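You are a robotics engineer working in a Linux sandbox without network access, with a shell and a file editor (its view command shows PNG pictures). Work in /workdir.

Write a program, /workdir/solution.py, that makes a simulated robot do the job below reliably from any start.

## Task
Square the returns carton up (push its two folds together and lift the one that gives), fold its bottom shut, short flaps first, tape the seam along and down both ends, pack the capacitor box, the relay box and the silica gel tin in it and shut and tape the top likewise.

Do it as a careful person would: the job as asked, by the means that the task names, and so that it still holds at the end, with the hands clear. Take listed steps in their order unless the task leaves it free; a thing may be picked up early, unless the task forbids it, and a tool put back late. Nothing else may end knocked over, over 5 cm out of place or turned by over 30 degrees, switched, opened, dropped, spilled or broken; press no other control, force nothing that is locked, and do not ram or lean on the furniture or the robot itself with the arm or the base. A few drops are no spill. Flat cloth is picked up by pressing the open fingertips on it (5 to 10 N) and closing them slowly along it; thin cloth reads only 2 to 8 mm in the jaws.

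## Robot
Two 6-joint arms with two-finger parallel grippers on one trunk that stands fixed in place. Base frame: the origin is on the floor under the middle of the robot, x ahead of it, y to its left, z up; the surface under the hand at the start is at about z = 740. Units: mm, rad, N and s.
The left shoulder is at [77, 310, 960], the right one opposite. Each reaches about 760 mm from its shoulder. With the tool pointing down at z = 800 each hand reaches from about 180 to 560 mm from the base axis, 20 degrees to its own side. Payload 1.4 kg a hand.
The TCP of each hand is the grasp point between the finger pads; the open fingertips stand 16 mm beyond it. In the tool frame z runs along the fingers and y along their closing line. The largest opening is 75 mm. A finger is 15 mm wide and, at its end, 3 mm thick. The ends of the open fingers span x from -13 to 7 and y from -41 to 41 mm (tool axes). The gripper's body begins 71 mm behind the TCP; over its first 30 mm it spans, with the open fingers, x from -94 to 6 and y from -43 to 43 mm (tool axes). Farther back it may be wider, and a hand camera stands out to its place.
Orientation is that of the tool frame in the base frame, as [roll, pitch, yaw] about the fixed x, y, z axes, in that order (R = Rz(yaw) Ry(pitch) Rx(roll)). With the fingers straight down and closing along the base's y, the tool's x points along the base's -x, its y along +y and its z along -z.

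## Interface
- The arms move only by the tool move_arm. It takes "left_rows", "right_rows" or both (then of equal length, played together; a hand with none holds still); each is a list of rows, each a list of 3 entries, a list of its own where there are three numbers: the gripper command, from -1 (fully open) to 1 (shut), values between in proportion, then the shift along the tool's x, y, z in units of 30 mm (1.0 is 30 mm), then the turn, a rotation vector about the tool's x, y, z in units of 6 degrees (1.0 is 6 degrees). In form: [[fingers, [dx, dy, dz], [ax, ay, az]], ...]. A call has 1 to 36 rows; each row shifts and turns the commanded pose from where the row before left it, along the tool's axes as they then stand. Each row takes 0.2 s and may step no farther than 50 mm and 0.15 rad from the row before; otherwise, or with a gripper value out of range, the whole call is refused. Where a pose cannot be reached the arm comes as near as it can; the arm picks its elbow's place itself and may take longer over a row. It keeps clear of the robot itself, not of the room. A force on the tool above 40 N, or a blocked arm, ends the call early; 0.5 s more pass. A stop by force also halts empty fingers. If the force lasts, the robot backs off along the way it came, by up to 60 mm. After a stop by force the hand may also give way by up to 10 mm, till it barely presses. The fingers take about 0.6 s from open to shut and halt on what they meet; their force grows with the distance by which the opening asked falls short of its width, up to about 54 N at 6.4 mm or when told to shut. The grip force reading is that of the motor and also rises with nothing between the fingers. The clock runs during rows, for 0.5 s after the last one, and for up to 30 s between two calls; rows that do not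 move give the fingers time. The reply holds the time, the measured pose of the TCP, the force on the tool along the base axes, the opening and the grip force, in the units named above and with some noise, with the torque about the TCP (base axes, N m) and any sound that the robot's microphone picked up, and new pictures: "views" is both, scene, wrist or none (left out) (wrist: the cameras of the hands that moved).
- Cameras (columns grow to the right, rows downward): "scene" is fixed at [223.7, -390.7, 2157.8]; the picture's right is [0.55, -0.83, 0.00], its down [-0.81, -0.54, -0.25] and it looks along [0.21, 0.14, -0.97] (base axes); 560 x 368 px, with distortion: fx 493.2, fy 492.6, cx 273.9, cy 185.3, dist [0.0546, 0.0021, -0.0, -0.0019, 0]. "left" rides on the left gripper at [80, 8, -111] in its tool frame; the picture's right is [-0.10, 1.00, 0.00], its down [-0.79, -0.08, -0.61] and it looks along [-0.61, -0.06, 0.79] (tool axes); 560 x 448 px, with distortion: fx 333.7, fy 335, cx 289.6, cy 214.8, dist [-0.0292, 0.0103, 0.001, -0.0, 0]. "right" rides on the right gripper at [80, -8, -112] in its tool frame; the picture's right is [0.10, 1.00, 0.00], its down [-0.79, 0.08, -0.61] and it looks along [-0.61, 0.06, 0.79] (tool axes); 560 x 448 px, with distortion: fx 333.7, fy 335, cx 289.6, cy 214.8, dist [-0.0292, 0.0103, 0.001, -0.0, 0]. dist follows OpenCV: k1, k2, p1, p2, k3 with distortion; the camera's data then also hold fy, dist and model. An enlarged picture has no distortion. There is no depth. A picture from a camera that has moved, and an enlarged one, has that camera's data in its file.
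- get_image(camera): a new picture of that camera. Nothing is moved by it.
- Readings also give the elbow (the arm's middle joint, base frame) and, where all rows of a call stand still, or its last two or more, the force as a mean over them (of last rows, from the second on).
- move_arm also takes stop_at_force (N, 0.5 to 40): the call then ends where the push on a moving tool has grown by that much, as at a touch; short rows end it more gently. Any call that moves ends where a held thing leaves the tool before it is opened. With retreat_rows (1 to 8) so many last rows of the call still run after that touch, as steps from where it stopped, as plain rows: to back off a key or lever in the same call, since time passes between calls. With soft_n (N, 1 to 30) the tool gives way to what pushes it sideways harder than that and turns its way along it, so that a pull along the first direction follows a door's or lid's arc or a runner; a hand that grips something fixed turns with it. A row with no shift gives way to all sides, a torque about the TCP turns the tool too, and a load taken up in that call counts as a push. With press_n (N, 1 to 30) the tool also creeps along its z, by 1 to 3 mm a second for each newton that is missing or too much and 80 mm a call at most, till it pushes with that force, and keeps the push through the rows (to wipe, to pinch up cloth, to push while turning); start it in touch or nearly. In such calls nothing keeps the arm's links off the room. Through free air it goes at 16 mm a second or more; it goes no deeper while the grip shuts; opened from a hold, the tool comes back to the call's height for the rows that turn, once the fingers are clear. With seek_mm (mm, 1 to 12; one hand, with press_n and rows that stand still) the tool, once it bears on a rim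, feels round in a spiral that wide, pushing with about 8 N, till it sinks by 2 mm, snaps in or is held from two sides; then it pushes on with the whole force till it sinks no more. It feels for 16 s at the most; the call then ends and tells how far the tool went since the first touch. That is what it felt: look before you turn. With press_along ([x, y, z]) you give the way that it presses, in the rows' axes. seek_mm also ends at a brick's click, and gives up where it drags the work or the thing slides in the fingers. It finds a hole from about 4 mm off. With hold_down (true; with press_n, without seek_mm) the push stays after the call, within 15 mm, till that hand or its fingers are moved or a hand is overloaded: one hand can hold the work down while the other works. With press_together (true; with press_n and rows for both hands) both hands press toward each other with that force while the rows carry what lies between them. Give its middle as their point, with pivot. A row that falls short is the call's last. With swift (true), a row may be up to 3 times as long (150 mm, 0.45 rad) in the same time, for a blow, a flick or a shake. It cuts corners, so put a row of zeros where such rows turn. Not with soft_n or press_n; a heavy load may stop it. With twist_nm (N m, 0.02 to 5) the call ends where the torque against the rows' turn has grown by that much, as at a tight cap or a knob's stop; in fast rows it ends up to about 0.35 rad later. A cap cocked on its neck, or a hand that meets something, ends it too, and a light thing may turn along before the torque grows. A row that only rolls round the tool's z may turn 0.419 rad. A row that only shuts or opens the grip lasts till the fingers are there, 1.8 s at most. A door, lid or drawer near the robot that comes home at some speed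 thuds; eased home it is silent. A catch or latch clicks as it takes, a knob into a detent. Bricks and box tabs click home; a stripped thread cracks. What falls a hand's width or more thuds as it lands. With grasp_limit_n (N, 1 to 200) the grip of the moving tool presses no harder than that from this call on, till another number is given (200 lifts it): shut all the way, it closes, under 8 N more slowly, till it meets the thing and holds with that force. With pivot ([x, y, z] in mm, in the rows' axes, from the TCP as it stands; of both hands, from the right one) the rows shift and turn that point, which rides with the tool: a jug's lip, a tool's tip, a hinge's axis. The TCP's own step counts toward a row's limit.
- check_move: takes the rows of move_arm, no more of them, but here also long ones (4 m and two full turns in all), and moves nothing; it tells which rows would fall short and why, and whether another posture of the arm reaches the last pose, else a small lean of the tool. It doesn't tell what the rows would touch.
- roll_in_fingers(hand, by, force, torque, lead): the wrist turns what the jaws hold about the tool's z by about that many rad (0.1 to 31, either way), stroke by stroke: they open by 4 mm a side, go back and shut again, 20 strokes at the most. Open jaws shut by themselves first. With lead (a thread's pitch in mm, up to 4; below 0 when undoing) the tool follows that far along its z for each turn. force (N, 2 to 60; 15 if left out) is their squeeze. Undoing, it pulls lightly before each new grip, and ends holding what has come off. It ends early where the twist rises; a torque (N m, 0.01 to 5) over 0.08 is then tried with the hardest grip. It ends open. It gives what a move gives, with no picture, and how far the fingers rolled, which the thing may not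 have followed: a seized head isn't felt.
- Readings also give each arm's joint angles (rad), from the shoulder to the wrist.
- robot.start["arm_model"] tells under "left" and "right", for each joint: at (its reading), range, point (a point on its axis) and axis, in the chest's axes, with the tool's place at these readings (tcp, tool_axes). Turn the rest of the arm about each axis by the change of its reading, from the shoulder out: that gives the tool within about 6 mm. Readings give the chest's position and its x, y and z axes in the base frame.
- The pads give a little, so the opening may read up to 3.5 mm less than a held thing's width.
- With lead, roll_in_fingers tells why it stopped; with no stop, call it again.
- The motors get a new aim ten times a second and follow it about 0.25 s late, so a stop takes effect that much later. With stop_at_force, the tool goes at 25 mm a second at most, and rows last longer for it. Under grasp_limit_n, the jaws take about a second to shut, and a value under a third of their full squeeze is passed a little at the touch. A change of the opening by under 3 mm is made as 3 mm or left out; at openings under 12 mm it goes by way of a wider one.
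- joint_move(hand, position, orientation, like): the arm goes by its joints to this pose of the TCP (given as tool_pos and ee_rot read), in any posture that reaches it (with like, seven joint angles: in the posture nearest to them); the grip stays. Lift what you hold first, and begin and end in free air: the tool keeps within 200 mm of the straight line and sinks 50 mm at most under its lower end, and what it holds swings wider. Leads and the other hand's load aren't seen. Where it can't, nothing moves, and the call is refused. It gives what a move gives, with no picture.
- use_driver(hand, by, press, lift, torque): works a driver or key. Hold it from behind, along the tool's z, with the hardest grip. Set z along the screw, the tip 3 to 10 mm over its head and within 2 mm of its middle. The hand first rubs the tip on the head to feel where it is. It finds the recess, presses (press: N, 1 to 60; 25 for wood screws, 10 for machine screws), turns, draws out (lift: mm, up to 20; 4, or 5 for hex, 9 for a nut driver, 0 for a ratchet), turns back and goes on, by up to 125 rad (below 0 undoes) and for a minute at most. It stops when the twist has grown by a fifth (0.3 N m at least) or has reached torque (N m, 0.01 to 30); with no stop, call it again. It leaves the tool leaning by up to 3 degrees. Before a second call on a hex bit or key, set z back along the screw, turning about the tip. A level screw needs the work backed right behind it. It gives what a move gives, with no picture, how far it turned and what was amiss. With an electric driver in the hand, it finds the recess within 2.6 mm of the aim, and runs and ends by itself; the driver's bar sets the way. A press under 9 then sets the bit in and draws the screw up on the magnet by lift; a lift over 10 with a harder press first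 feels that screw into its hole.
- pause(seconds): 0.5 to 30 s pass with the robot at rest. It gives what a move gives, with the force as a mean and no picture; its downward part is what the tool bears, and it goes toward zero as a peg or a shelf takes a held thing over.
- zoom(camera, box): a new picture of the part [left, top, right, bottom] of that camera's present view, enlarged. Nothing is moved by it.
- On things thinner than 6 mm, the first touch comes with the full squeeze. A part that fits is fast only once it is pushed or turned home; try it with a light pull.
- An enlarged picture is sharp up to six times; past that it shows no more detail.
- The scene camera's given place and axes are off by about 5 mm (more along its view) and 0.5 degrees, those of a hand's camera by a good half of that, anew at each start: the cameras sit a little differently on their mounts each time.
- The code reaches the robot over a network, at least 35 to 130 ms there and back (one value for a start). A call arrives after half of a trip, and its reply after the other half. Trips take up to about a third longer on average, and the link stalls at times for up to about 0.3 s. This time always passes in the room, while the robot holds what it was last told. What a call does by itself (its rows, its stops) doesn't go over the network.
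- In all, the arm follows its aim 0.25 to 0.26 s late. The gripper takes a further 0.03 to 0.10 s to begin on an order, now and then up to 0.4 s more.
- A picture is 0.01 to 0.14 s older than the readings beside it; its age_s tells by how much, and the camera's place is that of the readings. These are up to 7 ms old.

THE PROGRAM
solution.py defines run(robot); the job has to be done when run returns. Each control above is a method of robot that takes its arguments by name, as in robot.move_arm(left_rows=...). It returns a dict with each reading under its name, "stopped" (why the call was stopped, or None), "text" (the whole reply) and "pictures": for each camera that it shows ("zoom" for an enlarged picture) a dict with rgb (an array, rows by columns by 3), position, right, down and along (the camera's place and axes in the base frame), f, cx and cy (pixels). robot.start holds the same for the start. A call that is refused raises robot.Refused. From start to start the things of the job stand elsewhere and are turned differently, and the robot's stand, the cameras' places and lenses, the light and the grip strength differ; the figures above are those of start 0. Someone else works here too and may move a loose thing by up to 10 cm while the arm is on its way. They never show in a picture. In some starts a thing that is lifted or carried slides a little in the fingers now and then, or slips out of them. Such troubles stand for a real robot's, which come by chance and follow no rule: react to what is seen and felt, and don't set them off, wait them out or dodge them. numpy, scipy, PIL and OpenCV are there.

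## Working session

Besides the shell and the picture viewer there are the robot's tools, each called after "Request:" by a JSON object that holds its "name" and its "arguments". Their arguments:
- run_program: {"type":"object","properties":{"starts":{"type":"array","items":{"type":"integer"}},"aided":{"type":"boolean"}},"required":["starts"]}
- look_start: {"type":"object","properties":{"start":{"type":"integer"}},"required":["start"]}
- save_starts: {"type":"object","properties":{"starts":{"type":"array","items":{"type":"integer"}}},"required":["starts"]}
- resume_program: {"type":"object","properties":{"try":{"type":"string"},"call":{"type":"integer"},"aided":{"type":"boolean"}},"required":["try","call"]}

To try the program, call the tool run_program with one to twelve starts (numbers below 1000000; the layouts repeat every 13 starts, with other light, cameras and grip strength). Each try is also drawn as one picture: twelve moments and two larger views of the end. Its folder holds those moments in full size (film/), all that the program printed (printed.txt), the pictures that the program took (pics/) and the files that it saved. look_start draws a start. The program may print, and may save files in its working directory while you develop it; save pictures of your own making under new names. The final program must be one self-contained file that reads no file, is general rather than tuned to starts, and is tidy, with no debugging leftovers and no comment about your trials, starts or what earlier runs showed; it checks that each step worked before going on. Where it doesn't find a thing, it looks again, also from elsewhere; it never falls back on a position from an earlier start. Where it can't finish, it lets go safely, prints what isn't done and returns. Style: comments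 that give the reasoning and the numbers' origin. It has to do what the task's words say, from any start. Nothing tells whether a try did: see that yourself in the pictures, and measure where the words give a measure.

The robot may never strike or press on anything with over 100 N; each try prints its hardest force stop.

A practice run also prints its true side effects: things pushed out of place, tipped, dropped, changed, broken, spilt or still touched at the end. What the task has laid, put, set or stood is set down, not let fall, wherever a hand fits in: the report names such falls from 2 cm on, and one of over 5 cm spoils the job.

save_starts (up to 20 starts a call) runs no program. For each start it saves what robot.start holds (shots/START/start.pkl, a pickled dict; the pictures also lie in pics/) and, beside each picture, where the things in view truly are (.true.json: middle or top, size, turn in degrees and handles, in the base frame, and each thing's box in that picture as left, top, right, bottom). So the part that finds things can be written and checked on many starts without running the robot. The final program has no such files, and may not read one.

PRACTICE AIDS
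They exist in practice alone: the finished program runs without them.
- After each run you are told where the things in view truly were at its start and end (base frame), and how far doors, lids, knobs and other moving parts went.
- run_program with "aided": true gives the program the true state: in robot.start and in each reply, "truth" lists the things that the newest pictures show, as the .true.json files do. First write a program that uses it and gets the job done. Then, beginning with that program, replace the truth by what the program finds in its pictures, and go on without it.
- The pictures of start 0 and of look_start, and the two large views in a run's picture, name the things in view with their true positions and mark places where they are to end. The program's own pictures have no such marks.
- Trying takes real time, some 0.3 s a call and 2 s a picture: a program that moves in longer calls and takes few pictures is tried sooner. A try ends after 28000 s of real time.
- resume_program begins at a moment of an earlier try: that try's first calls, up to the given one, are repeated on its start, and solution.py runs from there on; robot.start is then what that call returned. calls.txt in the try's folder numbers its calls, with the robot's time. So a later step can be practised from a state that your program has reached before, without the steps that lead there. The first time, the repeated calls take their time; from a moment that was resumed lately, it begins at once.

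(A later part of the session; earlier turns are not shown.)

```bash
cd /workdir; cat src/b_motion.py
```

```text
# ----------------------------------------------------------------------------- motion
NOTHING = np.zeros((0, 4))


class Trouble(Exception):
    """A step did not work out."""


class Arms:
    """Moves the two arms, and keeps track of the commanded poses that rows start from."""

    def __init__(self, robot):
        self.robot = robot
        self.reading = robot.start
        self.command = {h: self.pose(h) for h in HANDS}
        self.grip = {h: float(np.clip(1 - self.width(h) / 37.5, -1, 1)) for h in HANDS}
        self.load = dict.fromkeys(HANDS, NOTHING)  # balls of what a hand carries
        self.unsure = set()  # hands whose commanded pose is known only roughly
        self.sounds = []
        self.random = np.random.default_rng(0)

    def pose(self, hand):
        R = Rotation.from_euler("xyz", self.reading[hand + "_ee_rot"]).as_matrix()
        return vec(*self.reading[hand + "_tool_pos"]), R

    def point(self, hand, point=FINGERTIP):
        p, R = self.pose(hand)
        return p + R @ point

    def force(self, hand):
        return vec(*self.reading[hand + "_wrist_force"])

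    def width(self, hand):
        return self.reading[hand + "_grip_width"]

    def joints(self, hand):
        return inverse(hand, *self.command[hand])[0]

    def balls(self, hand, q=None, grip=None):
        tool = np.vstack([hand_balls(hand, self.grip[hand] if grip is None else grip), self.load[hand]])
        return arm_balls(hand, self.joints(hand) if q is None else q, tool)

    def play(self, paths, settle=1, **options):
        """Runs paths (hand: one pose a row) together. Returns whether they ran to their end."""
        count = max(len(path) for path in paths.values()) + settle
        paths = {h: list(path) + [path[-1]] * (count - len(path)) for h, path in paths.items()}
        for first in range(0, count, 36):
            rows = {}
            for hand, path in paths.items():
                rows[hand + "_rows"] = []
                for p, R in path[first:first + 36]:
                    p0, R0 = self.command[hand]
                    rows[hand + "_rows"].append([self.grip[hand], (R0.T @ (p - p0) / 30).tolist(),
                                                 (rotvec(R0.T @ R) / (6 * DEG)).tolist()])
                    self.command[hand] = p, R
            self.reading = self.robot.move_arm(**rows, **options)
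            self.sounds += re.findall("rip|snap|thud", str(self.reading.get("heard")))
            if self.reading["stopped"] or "out of reach" in self.reading["text"]:
                # The robot takes its command back to about where the tool has got to.
                self.command.update({hand: self.pose(hand) for hand in paths})
                self.unsure.update(paths)
                return False
        return True

    def move(self, *stations, step=20.0, swing=0.1, settle=1, **options):
        """Straight lines through stations ({hand: pose}); the hands reach each one together.
        step (mm) and swing (rad) are the most that a row of 0.2 s covers."""
        paths = {h: [self.command[h]] for h in stations[0]}
        for station in stations:
            legs = {h: (p - paths[h][-1][0], rotvec(paths[h][-1][1].T @ R)) for h, (p, R) in station.items()}
            n = int(max(max(np.linalg.norm(d) / step, np.linalg.norm(w) / swing) for d, w in legs.values())) + 1
            for hand, (d, w) in legs.items():
                p, R = paths[hand][-1]
                paths[hand] += [(p + d * i / n, R @ Rotation.from_rotvec(w * i / n).as_matrix())
                                for i in range(1, n + 1)]
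        return self.play({h: path[1:] for h, path in paths.items()}, settle, **options)

    def wait(self, seconds):
        self.reading = self.robot.pause(seconds=seconds)

    def shifted(self, hand, by):
        p, R = self.command[hand]
        return p + by, R

    def fingers(self, grips, rows=3, **options):
        self.grip.update(grips)
        self.play({h: [self.command[h]] for h in grips}, rows - 1, **options)

    def land(self, hand, drop=50, force=6):
        """Lowers a hand until it meets something, and gives its fingertips' height as it is read."""
        p, R = self.command[hand]
        self.move({hand: (p - drop * Z, R)}, step=2.5, stop_at_force=force)
        self.command[hand] = vec(p[0], p[1], self.command[hand][0][2]), R  # a touch leaves it on its line
        return self.point(hand)[2]

    def room(self, hand, p, R, boxes, grip=None, other=None, pinched=()):
        """How comfortable poses are, in mm: the least of the clearance (the fingertips, which
        are to touch things, aside) and the reach margin, with 0.01 rad counted as 1 mm.
        In a pinch, the fingers are clear of all but the boxes that are pinched."""
        q, spare = inverse(hand, p, R)
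        room, within = 100 * spare, spare > 0
        if within.any():
            balls = self.balls(hand, q[within], grip)
            gaps = np.minimum(np.delete(arm_gaps(hand, balls, boxes), [] if pinched else FINGERTIP_BALLS, -1).min(-1),
                              box_gaps(balls, pinched)[:, 2 * len(FINGER_BALLS):].min(-1))
            room[within] = np.minimum(room[within], gaps if other is None else np.minimum(gaps, ball_gap(balls, other) - 10))
        return room

    def least_room(self, hand, poses, boxes, grip=None, other=None):
        return self.room(hand, *stack(poses), boxes, grip, other).min()

    def easiest(self, hand, options, poses, boxes, grip=None, enough=10.0):
        """The first of the options whose poses leave enough room, or else the one that leaves most."""
        return max(options, key=lambda option: min(enough, self.least_room(hand, poses(option), boxes, grip)))

    def route(self, hand, goal, other, boxes, margin):
        """Joint angles of a way to `goal` that keeps clear of the boxes and the other arm's balls,
        and its clearances. It is direct if it can be, else found by a two-tree random search and
        shortened. Like a rubber band, it is then pushed off whatever it passes closely."""
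        start = self.joints(hand)

        def gaps(q):
            balls, spare = self.balls(hand, q), inverse(hand, *forward(hand, q)[:2])[1]
            return np.concatenate([arm_gaps(hand, balls, boxes), np.stack([ball_gap(balls, other) - 10, 1000 * spare], -1)], -1)

        def clearance(q):
            return gaps(q).min(-1)

        def spread(way, apart):
            marks = np.r_[0, np.cumsum(np.abs(np.diff(way, axis=0)).max(1))]
            return np.array([np.interp(np.linspace(0, marks[-1], 3 + int(marks[-1] / apart)), marks, q) for q in np.transpose(way)]).T

        ends = [(forward(hand, q)[0], clearance(q) - 2) for q in (start, goal)]

        def free(*way):
            q = spread(way, 0.035)
            p = forward(hand, q)[0]
            # Near its ends the way may be as tight as those ends are.
            need = np.min([c + 0.2 * np.linalg.norm(p - e, axis=1) for e, c in ends], 0)
            return bool((clearance(q) >= np.minimum(need, margin)).all())

        trees = [[(start, None)], [(goal, None)]]
        way = [start, goal] if free(start, goal) else None
        for trial in range(1500):
            if way:
                break
            tree, far = trees[trial % 2], trees[1 - trial % 2]
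            middle = start + (goal - start) * self.random.random()
            aim = np.clip(middle + self.random.normal(size=6) * vec(0.3, 0.4, 0.5, 0.6, 0.5, 0.5) * (1 + trial / 500),
                          LOW + 0.1, HIGH - vec(0.1, 0.1, 0.5, 0.1, 0.2, 0.1))
            aim[2], aim[4] = max(aim[2], 0.45), max(aim[4], -1.33)
            near = min(tree, key=lambda node: np.abs(node[0] - aim).sum())
            aim = near[0] + (aim - near[0]) * min(1.0, self.random.uniform(0.1, 0.7) / np.abs(aim - near[0]).max())
            if not free(near[0], aim):
                continue
            tree.append((aim, near))
            meet = min(far, key=lambda node: np.abs(node[0] - aim).sum())
            if free(aim, meet[0]):
                halves = []
                for node in (tree[-1], meet):
                    halves.append([])
                    while node:
                        halves[-1].append(node[0])
                        node = node[1]
                way = (halves[0][::-1] + halves[1])[::-1 if trial % 2 else 1]
        if not way:
            raise Trouble("no clear way for the %s arm" % hand)
        for _ in range(30 if len(way) > 2 else 0):
            i, j = sorted(self.random.choice(len(way) - 1, 2, replace=False))
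            a = way[i] + (way[i + 1] - way[i]) * self.random.random()
            b = way[j] + (way[j + 1] - way[j]) * self.random.random()
            if free(a, b):
                way = way[:i + 1] + [a, b] + way[j + 1:]
        band = spread(way, 0.07)
        for _ in range(20 if clearance(band).min() < 40 else 0):
            crowding = np.exp(-gaps(band[1:-1, None] + 0.01 * np.eye(7, 6)).clip(min=0) / 9).sum(-1)
            slope = crowding[:, :6] - crowding[:, 6:]
            band[1:-1] += 0.3 * np.diff(band, 2, axis=0) - 0.02 * slope / (np.linalg.norm(slope, axis=1, keepdims=True) + 0.04)
            way = band.copy() if free(*band) else way
        way = spread(way, 0.004)
        return way, clearance(way)

    def reset(self, hand):
        """Rows are steps, so an error in the commanded pose would last. A move by joints sets it anew."""
        p, R = self.command[hand]
        self.unsure.remove(hand)
        with contextlib.suppress(self.robot.Refused):
            self.reading = self.robot.joint_move(hand=hand, position=p.tolist(), like=list(self.reading[hand + "_joint angles"]),
                                                 orientation=Rotation.from_matrix(R).as_euler("xyz").tolist())

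    def travel(self, goals, boxes, grips=None, margin=22.0, step=42.0):
        """Takes hands through free air to their goal poses, one after the other, or together
        where their ways allow it. The grips change before the hands set off."""
        ways, ends = {}, {}
        for hand, goal in goals.items():
            ends[hand], spare = inverse(hand, *goal)
            if spare < 0:
                raise Trouble("a pose is out of the %s arm's reach" % hand)
        for hand in self.unsure & set(goals):
            self.reset(hand)
        wait = 2 * any(self.grip[hand] != grip for hand, grip in (grips or {}).items())
        self.grip.update(grips or {})
        # A hand whose goal is still taken up by the other arm goes second.
        for hand in sorted(goals, key=lambda h: -ball_gap(self.balls(h, ends[h]), self.balls(OTHER[h]))):
            other = OTHER[hand]
            fine, clear = self.route(hand, ends[hand], self.balls(other, ends[other] if ways else None), boxes, margin)
            ps, Rs = forward(hand, fine)[:2]
            length = np.maximum(np.linalg.norm(np.diff(ps, axis=0), axis=1) / step,
                                np.linalg.norm(rotvec(np.swapaxes(Rs[:-1], 1, 2) @ Rs[1:]), axis=1) / 0.125)
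            # The arm follows late and so cuts corners, the less the slower it goes.
            length = np.r_[0, np.cumsum(length / np.clip(clear[1:] / 50, 0.4, 1))]
            marks = np.linspace(0, length[-1], 2 + int(length[-1]))[1:]
            ways[hand] = np.vstack([fine[[0] * wait], fine[np.searchsorted(length, marks[:-1])], ends[hand]])
        count = max(len(q) for q in ways.values())
        both = [self.balls(h, q[np.minimum(np.arange(count), len(q) - 1)]) for h, q in ways.items()]
        together = len(both) == 2 and ball_gap(*both).min() > 40
        for group in [list(ways)] if together else [[h] for h in ways]:
            if not self.play({h: list(zip(*forward(h, ways[h])[:2])) for h in group}):
                raise Trouble("an arm was stopped on its way")
```

```bash
cd /workdir; cat src/c_things.py
```

```text
# ----------------------------------------------------------------------------- the things
NEAR, RIGHT, FAR, LEFT = range(4)  # the carton's sides, as seen from the robot at a yaw of 0
OPEN, SHUT = (0, 0, 0, 0), (90, 90, 90, 90)
CIRCLE = turn(Z, np.arange(32) * np.pi / 16) @ X


def frame_of(y, z):
    return np.c_[np.cross(y, z), y, z]


def corners(centre, half, R):
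    return centre + (np.array(list(itertools.product((-1, 1), repeat=3))) * half) @ R.T


class Carton:
    """The carton, resting on the table with the middle of its walls over (x, y). Its creases
    are 240 and 170 mm apart, its walls 100 mm high, its flaps 85 mm long, its board 4 mm thick.
    At a yaw of 0 its long walls run from left to right (u). pitch: 0 lying with the end to be
    worked on toward the robot, 90 with that end up. skew: the angle between its walls, 2 when
    flat. flaps, under: how far the flaps of that end and of the other one are folded in."""

    def __init__(self, x, y, yaw, pitch=90.0, skew=90.0, flaps=OPEN, under=OPEN):
        self.state = dict(x=x, y=y, yaw=yaw, pitch=pitch, skew=skew, flaps=flaps, under=under)
        self.__dict__.update(self.state)
        self.u = turn(Z, yaw * DEG) @ -Y
        self.v = np.cross(Z, self.u)
        self.frame = np.c_[self.u, self.v, Z]
        self.axes = turn(self.u, -pitch * DEG) @ np.c_[self.u, Z, -self.v]
        long, short = 120 * self.u, 85 * self.axes @ vec(np.cos(skew * DEG), np.sin(skew * DEG), 0)
        self.creases = np.array([-long - short, long - short, long + short, short - long])
        self.middle = vec(x, y, 0)
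        self.middle[2] = TABLE_Z - self.outline()[..., 2].min()

    def but(self, **changes):
        return Carton(**{**self.state, **changes})

    def moved(self, **by):
        return self.but(**{name: self.state[name] + change for name, change in by.items()})

    def off(self, other):
        """How far it is from another pose, with a degree of yaw counted as 4 mm."""
        return np.linalg.norm([self.x - other.x, self.y - other.y, 4 * wrap(self.yaw - other.yaw)])

    def way_to(self, goal, count):
        by = {name: goal.state[name] - self.state[name] for name in ("x", "y", "yaw", "skew")}
        return [self.moved(**{name: t * change for name, change in by.items()}) for t in np.linspace(0, 1, count)]

    def at(self, u, v, height):
        return vec(self.x, self.y, TABLE_Z + height) + u * self.u + v * self.v

    def flap(self, side, angle=None, end=1):
        """The middle of a flap's hinge, half of that hinge as a vector, the direction from the
        hinge to the flap's free edge, and the normal in which the flap moves as it folds in."""
        a, b = self.creases[side], self.creases[(side + 1) % 4]
        angle = ((self.flaps if end > 0 else self.under)[side] if angle is None else angle) * DEG
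        up, inward = end * self.axes[:, 2], np.cross(self.axes[:, 2], unit(b - a))
        # The short flaps hinge one thickness lower, so as to lie under the long ones.
        hinge = self.middle + (a + b) / 2 + (47 if side % 2 else 51) * up - 2 * inward
        return (hinge, (b - a) / 2, np.cos(angle) * up + np.sin(angle) * inward,
                np.cos(angle) * inward - np.sin(angle) * up)

    def flap_box(self, side, end=1):
        hinge, half, out, normal = self.flap(side, end=end)
        return box(hinge + 42.5 * out, (2 * np.linalg.norm(half), 4, 85), frame_of(normal, out))

    def boxes(self, without=None):
        """Walls and flaps as boxes; `without` leaves out that side's flap of the working end."""
        boxes = [self.flap_box(side, end) for side in range(4) for end in (1, -1) if (side, end) != (without, 1)]
        for side in range(4):
            hinge, half, up, inward = self.flap(side, 0)
            boxes.append(box(hinge - up * ((hinge - self.middle) @ up), (2 * np.linalg.norm(half) + 8, 4, 100), frame_of(inward, up)))
        return boxes

    def outline(self):
        return np.array([corners(*b) for b in self.boxes()])

    def well(self):
        """All that is not inside the open carton, up to the height of its flaps."""
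        height = self.top() + 83
        return [box(self.at(218 * u, 183 * v, height / 2), (600 - 400 * abs(u), 600 - 400 * abs(v), height), self.frame)
                for u, v in ((1, 0), (-1, 0), (0, 1), (0, -1))]

    def rim(self):
        """Points all over its walls and flaps, some 30 mm apart."""
        flaps = [self.flap(side, end=end) for side in range(4) for end in (1, -1)]
        along = np.linspace(-1, 1, 8)[:, None]
        return np.vstack([hinge + along * half + reach * out for hinge, half, out, _ in flaps for reach in (-25, 0, 30, 60, 85)])

    def top(self):
        """The height of the long flaps' outer faces above the table, once they are shut."""
        return self.middle[2] - TABLE_Z + 53

    def pinch(self, side, along, slant, flip, askew=0.0, back=0.0):
        """The pose of jaws that hold a flap 64 mm from its hinge and `along` from its middle.
        The fingers point at the hinge, turned by `slant` within the flap's plane and by `askew`
        out of it. `back` draws them off the flap: over its free edge, or over its side if they lie along it."""
        hinge, half, out, _ = self.flap(side)
        aim, normal = self.flap(side, self.flaps[side] + askew)[2:]
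        sideways = unit(half) * np.sin(slant * DEG)
        z = sideways - aim * np.cos(slant * DEG)
        away = out - 0.6 * sideways if abs(slant) < 70 else -z
        return hinge + 64 * out + along * unit(half) + back * away, frame_of(flip * normal, z)

    def bent(self, side, angle):
        return self.but(flaps=tuple(angle if i == side else a for i, a in enumerate(self.flaps)))


class Good:
    """One of the things to be packed, by the middle of its top face and its yaw."""
    SIZES = {"capacitor box": vec(110, 54, 42), "relay box": vec(100, 48, 36), "silica gel tin": vec(52, 52, 47)}

    def __init__(self, name, top, yaw):
        self.name, self.top, self.yaw, self.size = name, top, yaw, self.SIZES[name]
        self.round = self.size[0] == self.size[1]

    def moved(self, x=0.0, y=0.0, yaw=0.0):
        return Good(self.name, self.top + vec(x, y, 0), self.yaw + yaw)

    def boxes(self):
        return [box(self.top - Z * self.size[2] / 2, self.size, turn(Z, self.yaw * DEG))]

    def pose(self, hold, up=0.0):
        """The hand's pose for a hold (heading, lean, side), with the fingertips 24 mm below the top."""
        heading, lean, side = hold
        return self.top + (up - 8) * Z, down(self.yaw + heading, lean, side)

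    def balls(self, hold):
        """The good in the tool's frame, once it is held."""
        middles = np.outer((-1, 0, 1), X) * (self.size[0] - self.size[1]) / 2 + (8 - self.size[2] / 2) * Z
        return np.c_[middles @ down(0, hold[1]), [30] * 3]

    def rim(self):
        """Points round the top face, from its middle, and their outward normals, side by side."""
        if self.round:
            return 25.6 * CIRCLE, CIRCLE
        axes, along = turn(Z, self.yaw * DEG), np.linspace(-0.85, 0.85, 8)[:, None]
        sides = [(X, Y), (Y, -X), (-X, -Y), (-Y, X)]
        points = np.vstack([(normal + along * way) * self.size / 2 for normal, way in sides])
        return points @ axes.T, np.repeat([normal for normal, _ in sides], 8, 0) @ axes.T


class Gun:
    """The tape gun. In its own frame x runs from the handle to the head and z is up as it lies
    on its side; the sizes were measured in the pictures."""
    HUB, HANDLE, ROLLER = vec(33, 11, 27), vec(-90, -17, 0), vec(139, -49, 0)
    BALLS = vec([-138, -17, 0, 20], [-100, -17, 0, 20], [105, -30, 0, 28], [139, -49, 0, 26],
                *[[33 + 30 * x, 11 + 30 * y, 0, 29] for x, y, _ in CIRCLE[::4]])

    def __init__(self, x, y, yaw, up=0.0):
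        self.x, self.y, self.yaw = x, y, yaw
        self.centre, self.axes = vec(x, y, TABLE_Z + 29 + up), turn(Z, yaw * DEG)

    def moved(self, x=0.0, y=0.0, yaw=0.0, up=0.0):
        return Gun(self.x + x, self.y + y, self.yaw + yaw, up)

    def boxes(self):
        parts = ((33, 11, 0), (108, 108, 58)), ((120, -35, 0), (65, 55, 58)), (self.HANDLE, (130, 21, 29))
        return [box(self.centre + self.axes @ middle, size, self.axes) for middle, size in parts]

    def outline(self):
        """Its red parts: the hub of the roll and the handle."""
        return [self.centre + (self.HUB + 36 * CIRCLE) @ self.axes.T, corners(*self.boxes()[2])]

    def pose(self, grasp, up=0.0):
        return self.centre + self.axes @ grasp.at + up * Z, self.axes @ grasp.axes


class Grasp:
    """The hand on the gun's handle, in the gun's frame. The fingers are tilted toward the head,
    and to the side; facing is 1 with the hand's camera toward the head, and -1 the other way round."""

    def __init__(self, tilt, facing, side=0.0):
        self.at = vec(-62, -17, -2)
        self.axes = turn(X, -side * DEG) @ frame_of(-facing * Y, turn(Y, -tilt * DEG) @ -Z)

    def in_tool(self, points):
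        return (points - self.at) @ self.axes

    def balls(self):
        return np.c_[self.in_tool(Gun.BALLS[:, :3]), Gun.BALLS[:, 3]]
```

```bash
cd /workdir; cat src/d_pictures.py
```

```text
# ----------------------------------------------------------------------------- pictures
class View:
    """A picture, freed of distortion, with its camera."""

    def __init__(self, picture, cast=vec(0, 0, 0)):
        self.position = vec(*picture["position"])
        self.axes = np.c_[picture["right"], picture["down"], picture["along"]]
        self.K = vec([picture["f"], 0, picture["cx"]], [0, picture.get("fy", picture["f"]), picture["cy"]], [0, 0, 1])
        self.rgb = np.ascontiguousarray(picture["rgb"])
        if "dist" in picture:
            self.rgb = cv2.undistort(self.rgb, self.K, vec(*picture["dist"]))
        self.size, self.cast = vec(*self.rgb.shape[1::-1]), cast.astype(np.float32)
        self.hidden = np.zeros(self.rgb.shape[:2], bool)  # where the arms are in the way

    def pixels(self, points):
        p = (points - self.position) @ self.axes @ self.K.T
        return p[..., :2] / np.maximum(p[..., 2:], 1.0)

    def sees(self, points):
        p = self.pixels(points)
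        column, row = np.moveaxis(np.clip(p, 0, self.size - 1).astype(int), -1, 0)
        return ((p >= 0) & (p <= self.size - 1)).all(-1) & ~self.hidden[row, column]

    def on_level(self, pixels, z):
        """Where the rays through these pixels meet the level z."""
        rays = np.concatenate([pixels, np.ones_like(pixels[..., :1])], -1) @ np.linalg.inv(self.K).T @ self.axes.T
        return self.position + rays * (z - self.position[2]) / rays[..., 2:]

    def sample(self, image, points):
        p = self.pixels(points).astype(np.float32)
        return cv2.remap(image.astype(np.float32), p[..., 0], p[..., 1], cv2.INTER_LINEAR)

    def tones(self, blur=0.8):
        """log(red / green), log(blue / green), log(green). A colour cast only shifts these."""
        light = np.log(cv2.GaussianBlur(self.rgb.astype(np.float32), (0, 0), blur) + 4)
        return np.dstack([light[..., 0] - light[..., 1], light[..., 2] - light[..., 1], light[..., 1]]) - self.cast

    def drawn(self, solids, balls=((), ())):
        """Where convex solids (given by their corners) and balls lie in the picture."""
        mask = np.zeros(self.rgb.shape[:2], np.uint8)
        for points in solids:
            hull = cv2.convexHull(np.int32(np.clip(self.pixels(points), -9000, 9000) * 16))
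            cv2.fillConvexPoly(mask, hull, 1, shift=4)
        for centre, radius in zip(*balls):
            depth = (centre - self.position) @ self.axes[:, 2]
            if depth > 2 * radius:
                cv2.circle(mask, np.int32(self.pixels(centre)).tolist(), int(radius * self.K[0, 0] / depth), 1, -1)
        return mask


def grid(xs, ys, z=TABLE_Z):
    return np.stack(np.meshgrid(xs, ys, [z], indexing="ij"), -1)[:, :, 0]


def opened(mask, size):
    disc = cv2.getStructuringElement(cv2.MORPH_ELLIPSE, (size, size))
    return cv2.morphologyEx(mask.astype(np.uint8), cv2.MORPH_OPEN, disc) > 0


def blobs(mask, least):
    """The connected parts of a mask that have at least so many pixels, the largest first."""
    count, labels, stats, _ = cv2.connectedComponentsWithStats(mask.astype(np.uint8))
    areas = stats[:, cv2.CC_STAT_AREA]
    return [labels == i for i in np.argsort(-areas) if i and areas[i] >= least]


# The table as far as the arms work on it, in cells of 4 mm.
CELL = 4.0
MAP = grid(np.arange(140, 820, CELL), np.arange(-800, 500, CELL))
# The tones of the carton's board in a picture whose greys are neutral.
CARD_TONE = vec(0.17, -0.40, 0.0)


def colour_cast(view):
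    """What has to be taken from a camera's tones to make greys neutral. The carton is the only
    large tan thing on the table in front of the robot, so it serves as the reference."""
    places = grid(np.arange(200, 640, CELL), np.arange(-480, 150, CELL))
    tones = view.sample(view.tones(), places)[view.sees(places)]
    red, blue, light = tones.T
    card = (red - blue > 0.3) & (blue < -0.1) & (red > -0.15) & (red < 0.6) & (light > 4.4)
    if card.sum() < 500:
        raise Trouble("no carton in sight")
    for _ in range(3):
        card = (np.abs(tones - np.median(tones[card], 0)) < vec(0.1, 0.1, 0.4)).all(-1)
    return np.median(tones[card], 0) - CARD_TONE


def colours(view):
    """Masks of the tan board and of the orange tape."""
    red, blue, _ = np.moveaxis(view.tones(), -1, 0)
    scarlet = (red > 0.2) & (blue > -0.45 * red - 0.08)
    orange = (red > 0.15) & (blue < -0.68) & (red < -0.62 * blue)
    return (red > 0.01) & (blue < -0.2) & ~scarlet & ~orange, orange


def board_mask(view):
    """The carton's board, with any tape on it."""
    return np.logical_or(*colours(view))


def red_mask(view):
    """The gun's red in a hand's picture, where strong light bleaches it to a pale pink."""
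    red, blue, light = np.moveaxis(view.tones(), -1, 0)
    return (red > np.interp(light, (5.0, 5.4), (0.22, 0.05))) & (blue > -0.45 * red - 0.06)


def best_of(cost, steps, rounds=2):
    """The offsets, in the order of `steps`, that a simplex search finds to cost least."""
    best = np.zeros(len(steps))
    for scale in 0.3 ** np.arange(rounds):
        simplex = best + np.vstack([0 * best, scale * np.eye(len(steps))])
        best = minimize(lambda x: cost(x * steps), best, method="Nelder-Mead",
                        options=dict(initial_simplex=simplex, xatol=0.03, fatol=np.inf, maxfev=50 * len(steps))).x
    return best * steps


def fit_outline(view, mask, guess, steps):
    """Changes a thing's pose, by the named steps, until its outline covers a mask. Gives the
    thing and its misfit: the area where the two differ, as a share of its own."""
    votes = np.where(view.hidden, 0, np.where(mask, 1, -1)).astype(np.float32)

    def shape(by):
        return guess.moved(**dict(zip(steps, by)))

    def cost(by):
        return -cv2.sumElems(cv2.bitwise_and(votes, votes, mask=view.drawn(shape(by).outline())))[0]

    thing = shape(best_of(cost, vec(*steps.values())))
    inside = view.drawn(thing.outline()) > 0
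    near = cv2.dilate(inside.astype(np.uint8), np.ones((41, 41))) > 0
    wrong = (inside & (votes < 0)).sum() + (near & ~inside & (votes > 0)).sum()
    return thing, (wrong + 1) / ((inside & (votes > 0)).sum() + 1)


def card_patch(view, height):
    """The places, on a level so high above the table, of the largest patch of board."""
    patches = blobs(opened((view.sample(board_mask(view), MAP + height * Z) > 0.5) & (MAP[..., 0] < 760), 7), 800)
    if not patches:
        raise Trouble("the carton is not in sight")
    return MAP[patches[0]]


def guess_flat(view):
    (x, y), (width, length), angle = cv2.minAreaRect(card_patch(view, 10)[:, :2].astype(np.float32))
    return Carton(x, y, wrap(angle + 90 * (width > length), 180), pitch=0, skew=2)


def slot_side(view, flat):
    """The flat carton with its yaw the right way round. The slots between the upper flaps show
    as dark lines 35 mm from the middle, on the side of the short wall."""
    light = view.tones()[..., 2]

    def depth(carton):
        lines = carton.at(0, 0, 12) + grid(np.arange(-47, -23.0), np.r_[-125:-60:4, 60:125:4], 0) @ [carton.u, carton.v, Z]
        profile = np.median(view.sample(light, lines), 1)
        return np.median(profile) - profile.min()

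    return max(flat, flat.but(yaw=wrap(flat.yaw + 180)), key=depth)


def is_folded(view, carton, side):
    """Whether a flap is folded in: its lit face then ends in an edge, over the inside of the carton."""
    hinge, half, out, _ = carton.flap(side)
    inward = carton.flap(side, 0)[3]
    places = hinge + 85 * out[2] * Z + grid(np.arange(32.0, 110), np.arange(-50.0, 51, 5), 0) @ [inward, unit(half), Z]
    tones = view.sample(view.tones(), places)
    step = np.median(np.abs(tones[:-10] - tones[10:]).max(-1), 1)
    face = np.percentile(tones[:-10, :, 2], 30, 1) > -0.5
    print("      folded", side, step[::4].round(1), face[::4] * 1)
    return bool(((step > 0.25) & face).any())


def tape_along(view, places):
    """For each row of places, 120 mm across a seam, whether the 48 mm tape lies there. In light
    and in shade it is redder than the board, by 0.75 and more in log(red / blue)."""
    red, blue, _ = np.moveaxis(view.sample(view.tones(), places), -1, 0)
    board = np.median((red - blue)[:, np.r_[:25, -25:0]])
    print("      tape", round(board, 2), np.sort(red - blue, 1)[::10, -36].round(1))
    return (red - blue > board + 0.42).sum(1) > 35


def seam_taped(view, carton):
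    """For each millimetre along the middle of the carton's upper face, whether there is tape."""
    return tape_along(view, carton.at(0, 0, 106 + 83 * (carton.under == OPEN or carton.pitch < 90))
                      + grid(np.arange(-108.0, 108), np.arange(-60.0, 60), 0) @ carton.frame.T)


def pitch_of(view, carton):
    """Which way up the carton is once its bottom is taped; its outline is much the same each way.
    It shows the tape, a wall that is evenly lit, or its shaded inside."""
    if seam_taped(view, carton.but(pitch=-90)).mean() > 0.5:
        return -90
    face = carton.at(0, -30 * (carton.pitch == 0), 183) + grid(np.arange(-100.0, 101, 4), np.arange(-64.0, 65, 4), 0) @ carton.frame.T
    low, high = np.percentile(view.sample(view.tones()[..., 2], face), (8, 92))
    print("      face", round(low, 2), round(high, 2))
    return 0 if low > -0.35 and high - low < 0.25 else 90


def fingertip_error(view, p, R):
    """From where shut fingertips are seen to where the hand's pose puts them: one vector, or none."""
    read = p + R @ FINGERTIP
    places = read + grid(np.arange(-55.0, 55), np.arange(-55.0, 55), 0)
    red, blue, light = np.moveaxis(view.sample(view.tones(2), places), -1, 0)
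    # The fingers are a dark grey, tinted a little by the carton. An opening of 7 mm drops its slots.
    dark = blobs(opened((np.hypot(red, blue) < 0.3) & (light < -0.4), 7), 100)
    if not dark:
        return []
    # They form a wedge, and its point lies farthest along the line from the middle of its base.
    way = unit(read - view.on_level(view.pixels(p + R @ vec(-40, 0, -62)), read[2]))
    along = places[dark[0]] @ way
    end = places[dark[0]][along > along.max() - 4].mean(0) + way
    DEBUG(view, end, read)
    return [read - end]


def find_gun(view):
    """The gun, or None. Its hub is the thickest red thing, its handle the red next to that."""
    places = grid(np.arange(150, 760, CELL), np.arange(-860, -250, CELL), TABLE_Z + 50)
    red = opened((view.sample(red_mask(view), places) > 0.5) & view.sees(places), 3)
    red = cv2.morphologyEx(red.astype(np.uint8), cv2.MORPH_CLOSE, np.ones((3, 3))) > 0
    thickness = CELL * cv2.distanceTransform(red.astype(np.uint8), cv2.DIST_L2, 5)
    hub = places[np.unravel_index(thickness.argmax(), red.shape)]
    handle = red & (np.abs(np.linalg.norm(places - hub, axis=-1) - 130) < 75)
    if thickness.max() < 22 or handle.sum() < 50:
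        return None
    yaw = (np.arctan2(*(hub - places[handle].mean(0))[1::-1]) - np.arctan2(*(Gun.HUB - Gun.HANDLE)[1::-1])) / DEG
    guess = Gun(*(hub - turn(Z, yaw * DEG) @ Gun.HUB)[:2], wrap(yaw))
    gun, misfit = fit_outline(view, red_mask(view), guess, dict(x=5, y=5, yaw=4))
    return gun if misfit < 0.4 else None


def match_rim(view, guess, reach, cell, spin=10, near=False):
    """Looks for a good within `reach` and `spin` of a guess: an edge all round its top face, with the
    right colour just inside. From near by, the foot of each side that is in sight counts too, and its
    distance and tilt are fitted. Gives the best match and its score, from 0 to 1."""
    span = np.arange(-reach - 110, reach + 110, cell)
    places = guess.top + grid(span, span, 0)
    scale = view.K[0, 0] / np.linalg.norm(guess.top - view.position)
    tones = view.sample(view.tones(max(0.6, 0.7 * cell * scale)), places)
    seen = view.sees(places)
    red, blue, light = np.moveaxis(tones, -1, 0)
    grey = np.clip(1.8 - np.hypot(red, blue) / 0.16, 0, 1)
    # The white box is brighter than what is round it, unless that too is bleached (5.55 is full scale).
    usual = min(np.median(light[seen]) if seen.any() else 0, 5.1 - view.cast[2])
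    colour = {"relay box": np.clip((blue - red - 0.12) / 0.2, 0, 1), "silica gel tin": grey,
              "capacitor box": grey * np.clip((light - usual) / 0.3, 0, 1)}
    colour = (colour[guess.name] * seen).astype(np.float32)
    slopes = np.stack(np.gradient(tones, axis=(0, 1)), -1) * seen[..., None, None]
    tensor = np.einsum("ijca,ijcb->ijab", slopes, slopes)[..., [0, 0, 1], [0, 1, 1]]
    # Strong slopes count no more than clear ones.
    tensor = (tensor / (tensor[..., :1] + tensor[..., 2:] + 0.03 ** 2)).astype(np.float32)

    def at(image, points):
        rays = points - view.position
        cells = np.float32((view.position + rays * (guess.top[2] - view.position[2]) / rays[..., 2:] - places[0, 0]) / cell)
        return cv2.remap(image, cells[..., 1], cells[..., 0], cv2.INTER_LINEAR)

    def edges(points, normals):
        nx, ny, _ = normals.T
        return np.einsum("ijk,kj->ij", at(tensor, points), [nx * nx, 2 * nx * ny, ny * ny]) ** 2

    toward = unit(view.position - guess.top)
    across = unit(np.cross(Z, toward))

    def scores(tops, yaw, nearer, pitch, roll):
        points, normals = guess.moved(yaw=yaw).rim()
        R = turn(across, pitch * DEG) @ turn(np.cross(across, Z), roll * DEG)
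        points = tops[:, None] + nearer * toward + points @ R.T
        sides = edges(points, normals).reshape(-1, 4, 8).mean(-1)
        score = (0.7 * sides.mean(1) + 0.3 * sides.min(1)) * (0.25 + 0.75 * at(colour, points - 3 * normals).mean(1))
        facing = normals @ toward > 0.3
        if near and facing.any():
            score *= 0.7 + 0.3 * edges(points[:, facing] - guess.size[2] * R @ Z, normals[facing]).mean(1)
        return score - (nearer / 150) ** 2 - (pitch ** 2 + roll ** 2) / 70 ** 2

    # Only the places with most of the right colour round them are tried.
    likely = cv2.blur(colour, (int(60 / cell),) * 2) + 1e-3 * seen - 2 * (np.abs(places - guess.top).max(-1) > reach)
    tops = places.reshape(-1, 3)[np.argsort(-likely, None)[:min(8000, int(2 * reach / cell) ** 2)]]
    found = []
    for nearer, pitch in itertools.product((-14, 0, 14), (-7, 0, 7)) if near else [(0, 0)]:
        yaws = [0] if guess.round else range(-spin, spin + 1, 4)
        rough = np.array([scores(tops, yaw, nearer, pitch, 0) for yaw in yaws])
        i, j = np.unravel_index(rough.argmax(), rough.shape)
        start = vec(*tops[j, :2], yaws[i], nearer, pitch, 0)

        def cost(by):
            x, y, *others = start + by
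            return -scores(vec([x, y, guess.top[2]]), *others)[0]

        by = best_of(cost, vec(cell, cell, 2, 5 * near, 3 * near, 3 * near))
        x, y, yaw, nearer = (start + by)[:4]
        found.append((Good(guess.name, vec(x, y, guess.top[2]) + nearer * toward, guess.yaw + yaw), -cost(by)))
    return max(found, key=lambda match: match[1])


class Table:
    """Where the table's mat is bare, and what stands up behind the work."""

    def __init__(self, view, carton):
        self.bare = np.ones(MAP.shape[:2], bool)  # until it is seen not to be
        self.edge = 0
        self.update(view, carton)
        # The near edge: the first row of the map that is mostly mat.
        counts = (self.bare & view.sees(MAP)).sum(1)
        self.edge = np.argmax(counts > 0.6 * np.percentile(counts, 80))
        self.near = min(MAP[self.edge, 0, 0], 370)
        # What reaches in from behind (the leaflet on its stand) may be as tall as that, 280 mm.
        self.tall = []
        for part in blobs(self.update(view, carton) & (MAP[..., 0] > 560) & (np.abs(MAP[..., 1] + 285) < 415), 300):
            if part[-3:].any():
                middle, size, angle = cv2.minAreaRect(MAP[part][:, :2].astype(np.float32))
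                self.tall.append(box((*middle, TABLE_Z + 140), (*size, 280), turn(Z, angle * DEG)))

    def update(self, view, carton):
        """Takes in what a picture shows beside the carton. Gives the places that are taken."""
        red, blue, light = np.moveaxis(view.sample(view.tones(1.5), MAP), -1, 0)
        behind = view.sample(view.drawn([carton.outline().reshape(-1, 3)]) | view.hidden, MAP) > 0
        seen = view.sees(MAP) & ~(cv2.dilate(behind.astype(np.uint8), np.ones((7, 7))) > 0)
        # The mat is green, though glare may bleach it nearly white.
        green = (red + blue < np.interp(light, (-0.3, -0.1), (-0.15, -0.06))) & (red < 0.04) & (blue < -0.03)
        self.bare[seen] = green[seen]
        taken = ~self.bare
        taken[:self.edge] = False
        taken = np.any([np.zeros_like(taken), *blobs(opened(taken, 6), 80)], 0)
        outside, inside = (cv2.distanceTransform(m.astype(np.uint8), cv2.DIST_L2, 5) for m in (~taken, taken))
        self.gaps = CELL * (outside - inside)
        return taken

    def gap(self, points):
        """The distance from these places to the nearest that was not bare (below 0 inside those)."""
        cells = np.round((points[..., :2] - MAP[0, 0, :2]) / CELL).astype(int)
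        i, j = np.moveaxis(np.clip(cells, 0, np.array(self.gaps.shape) - 1), -1, 0)
        return self.gaps[i, j]
```

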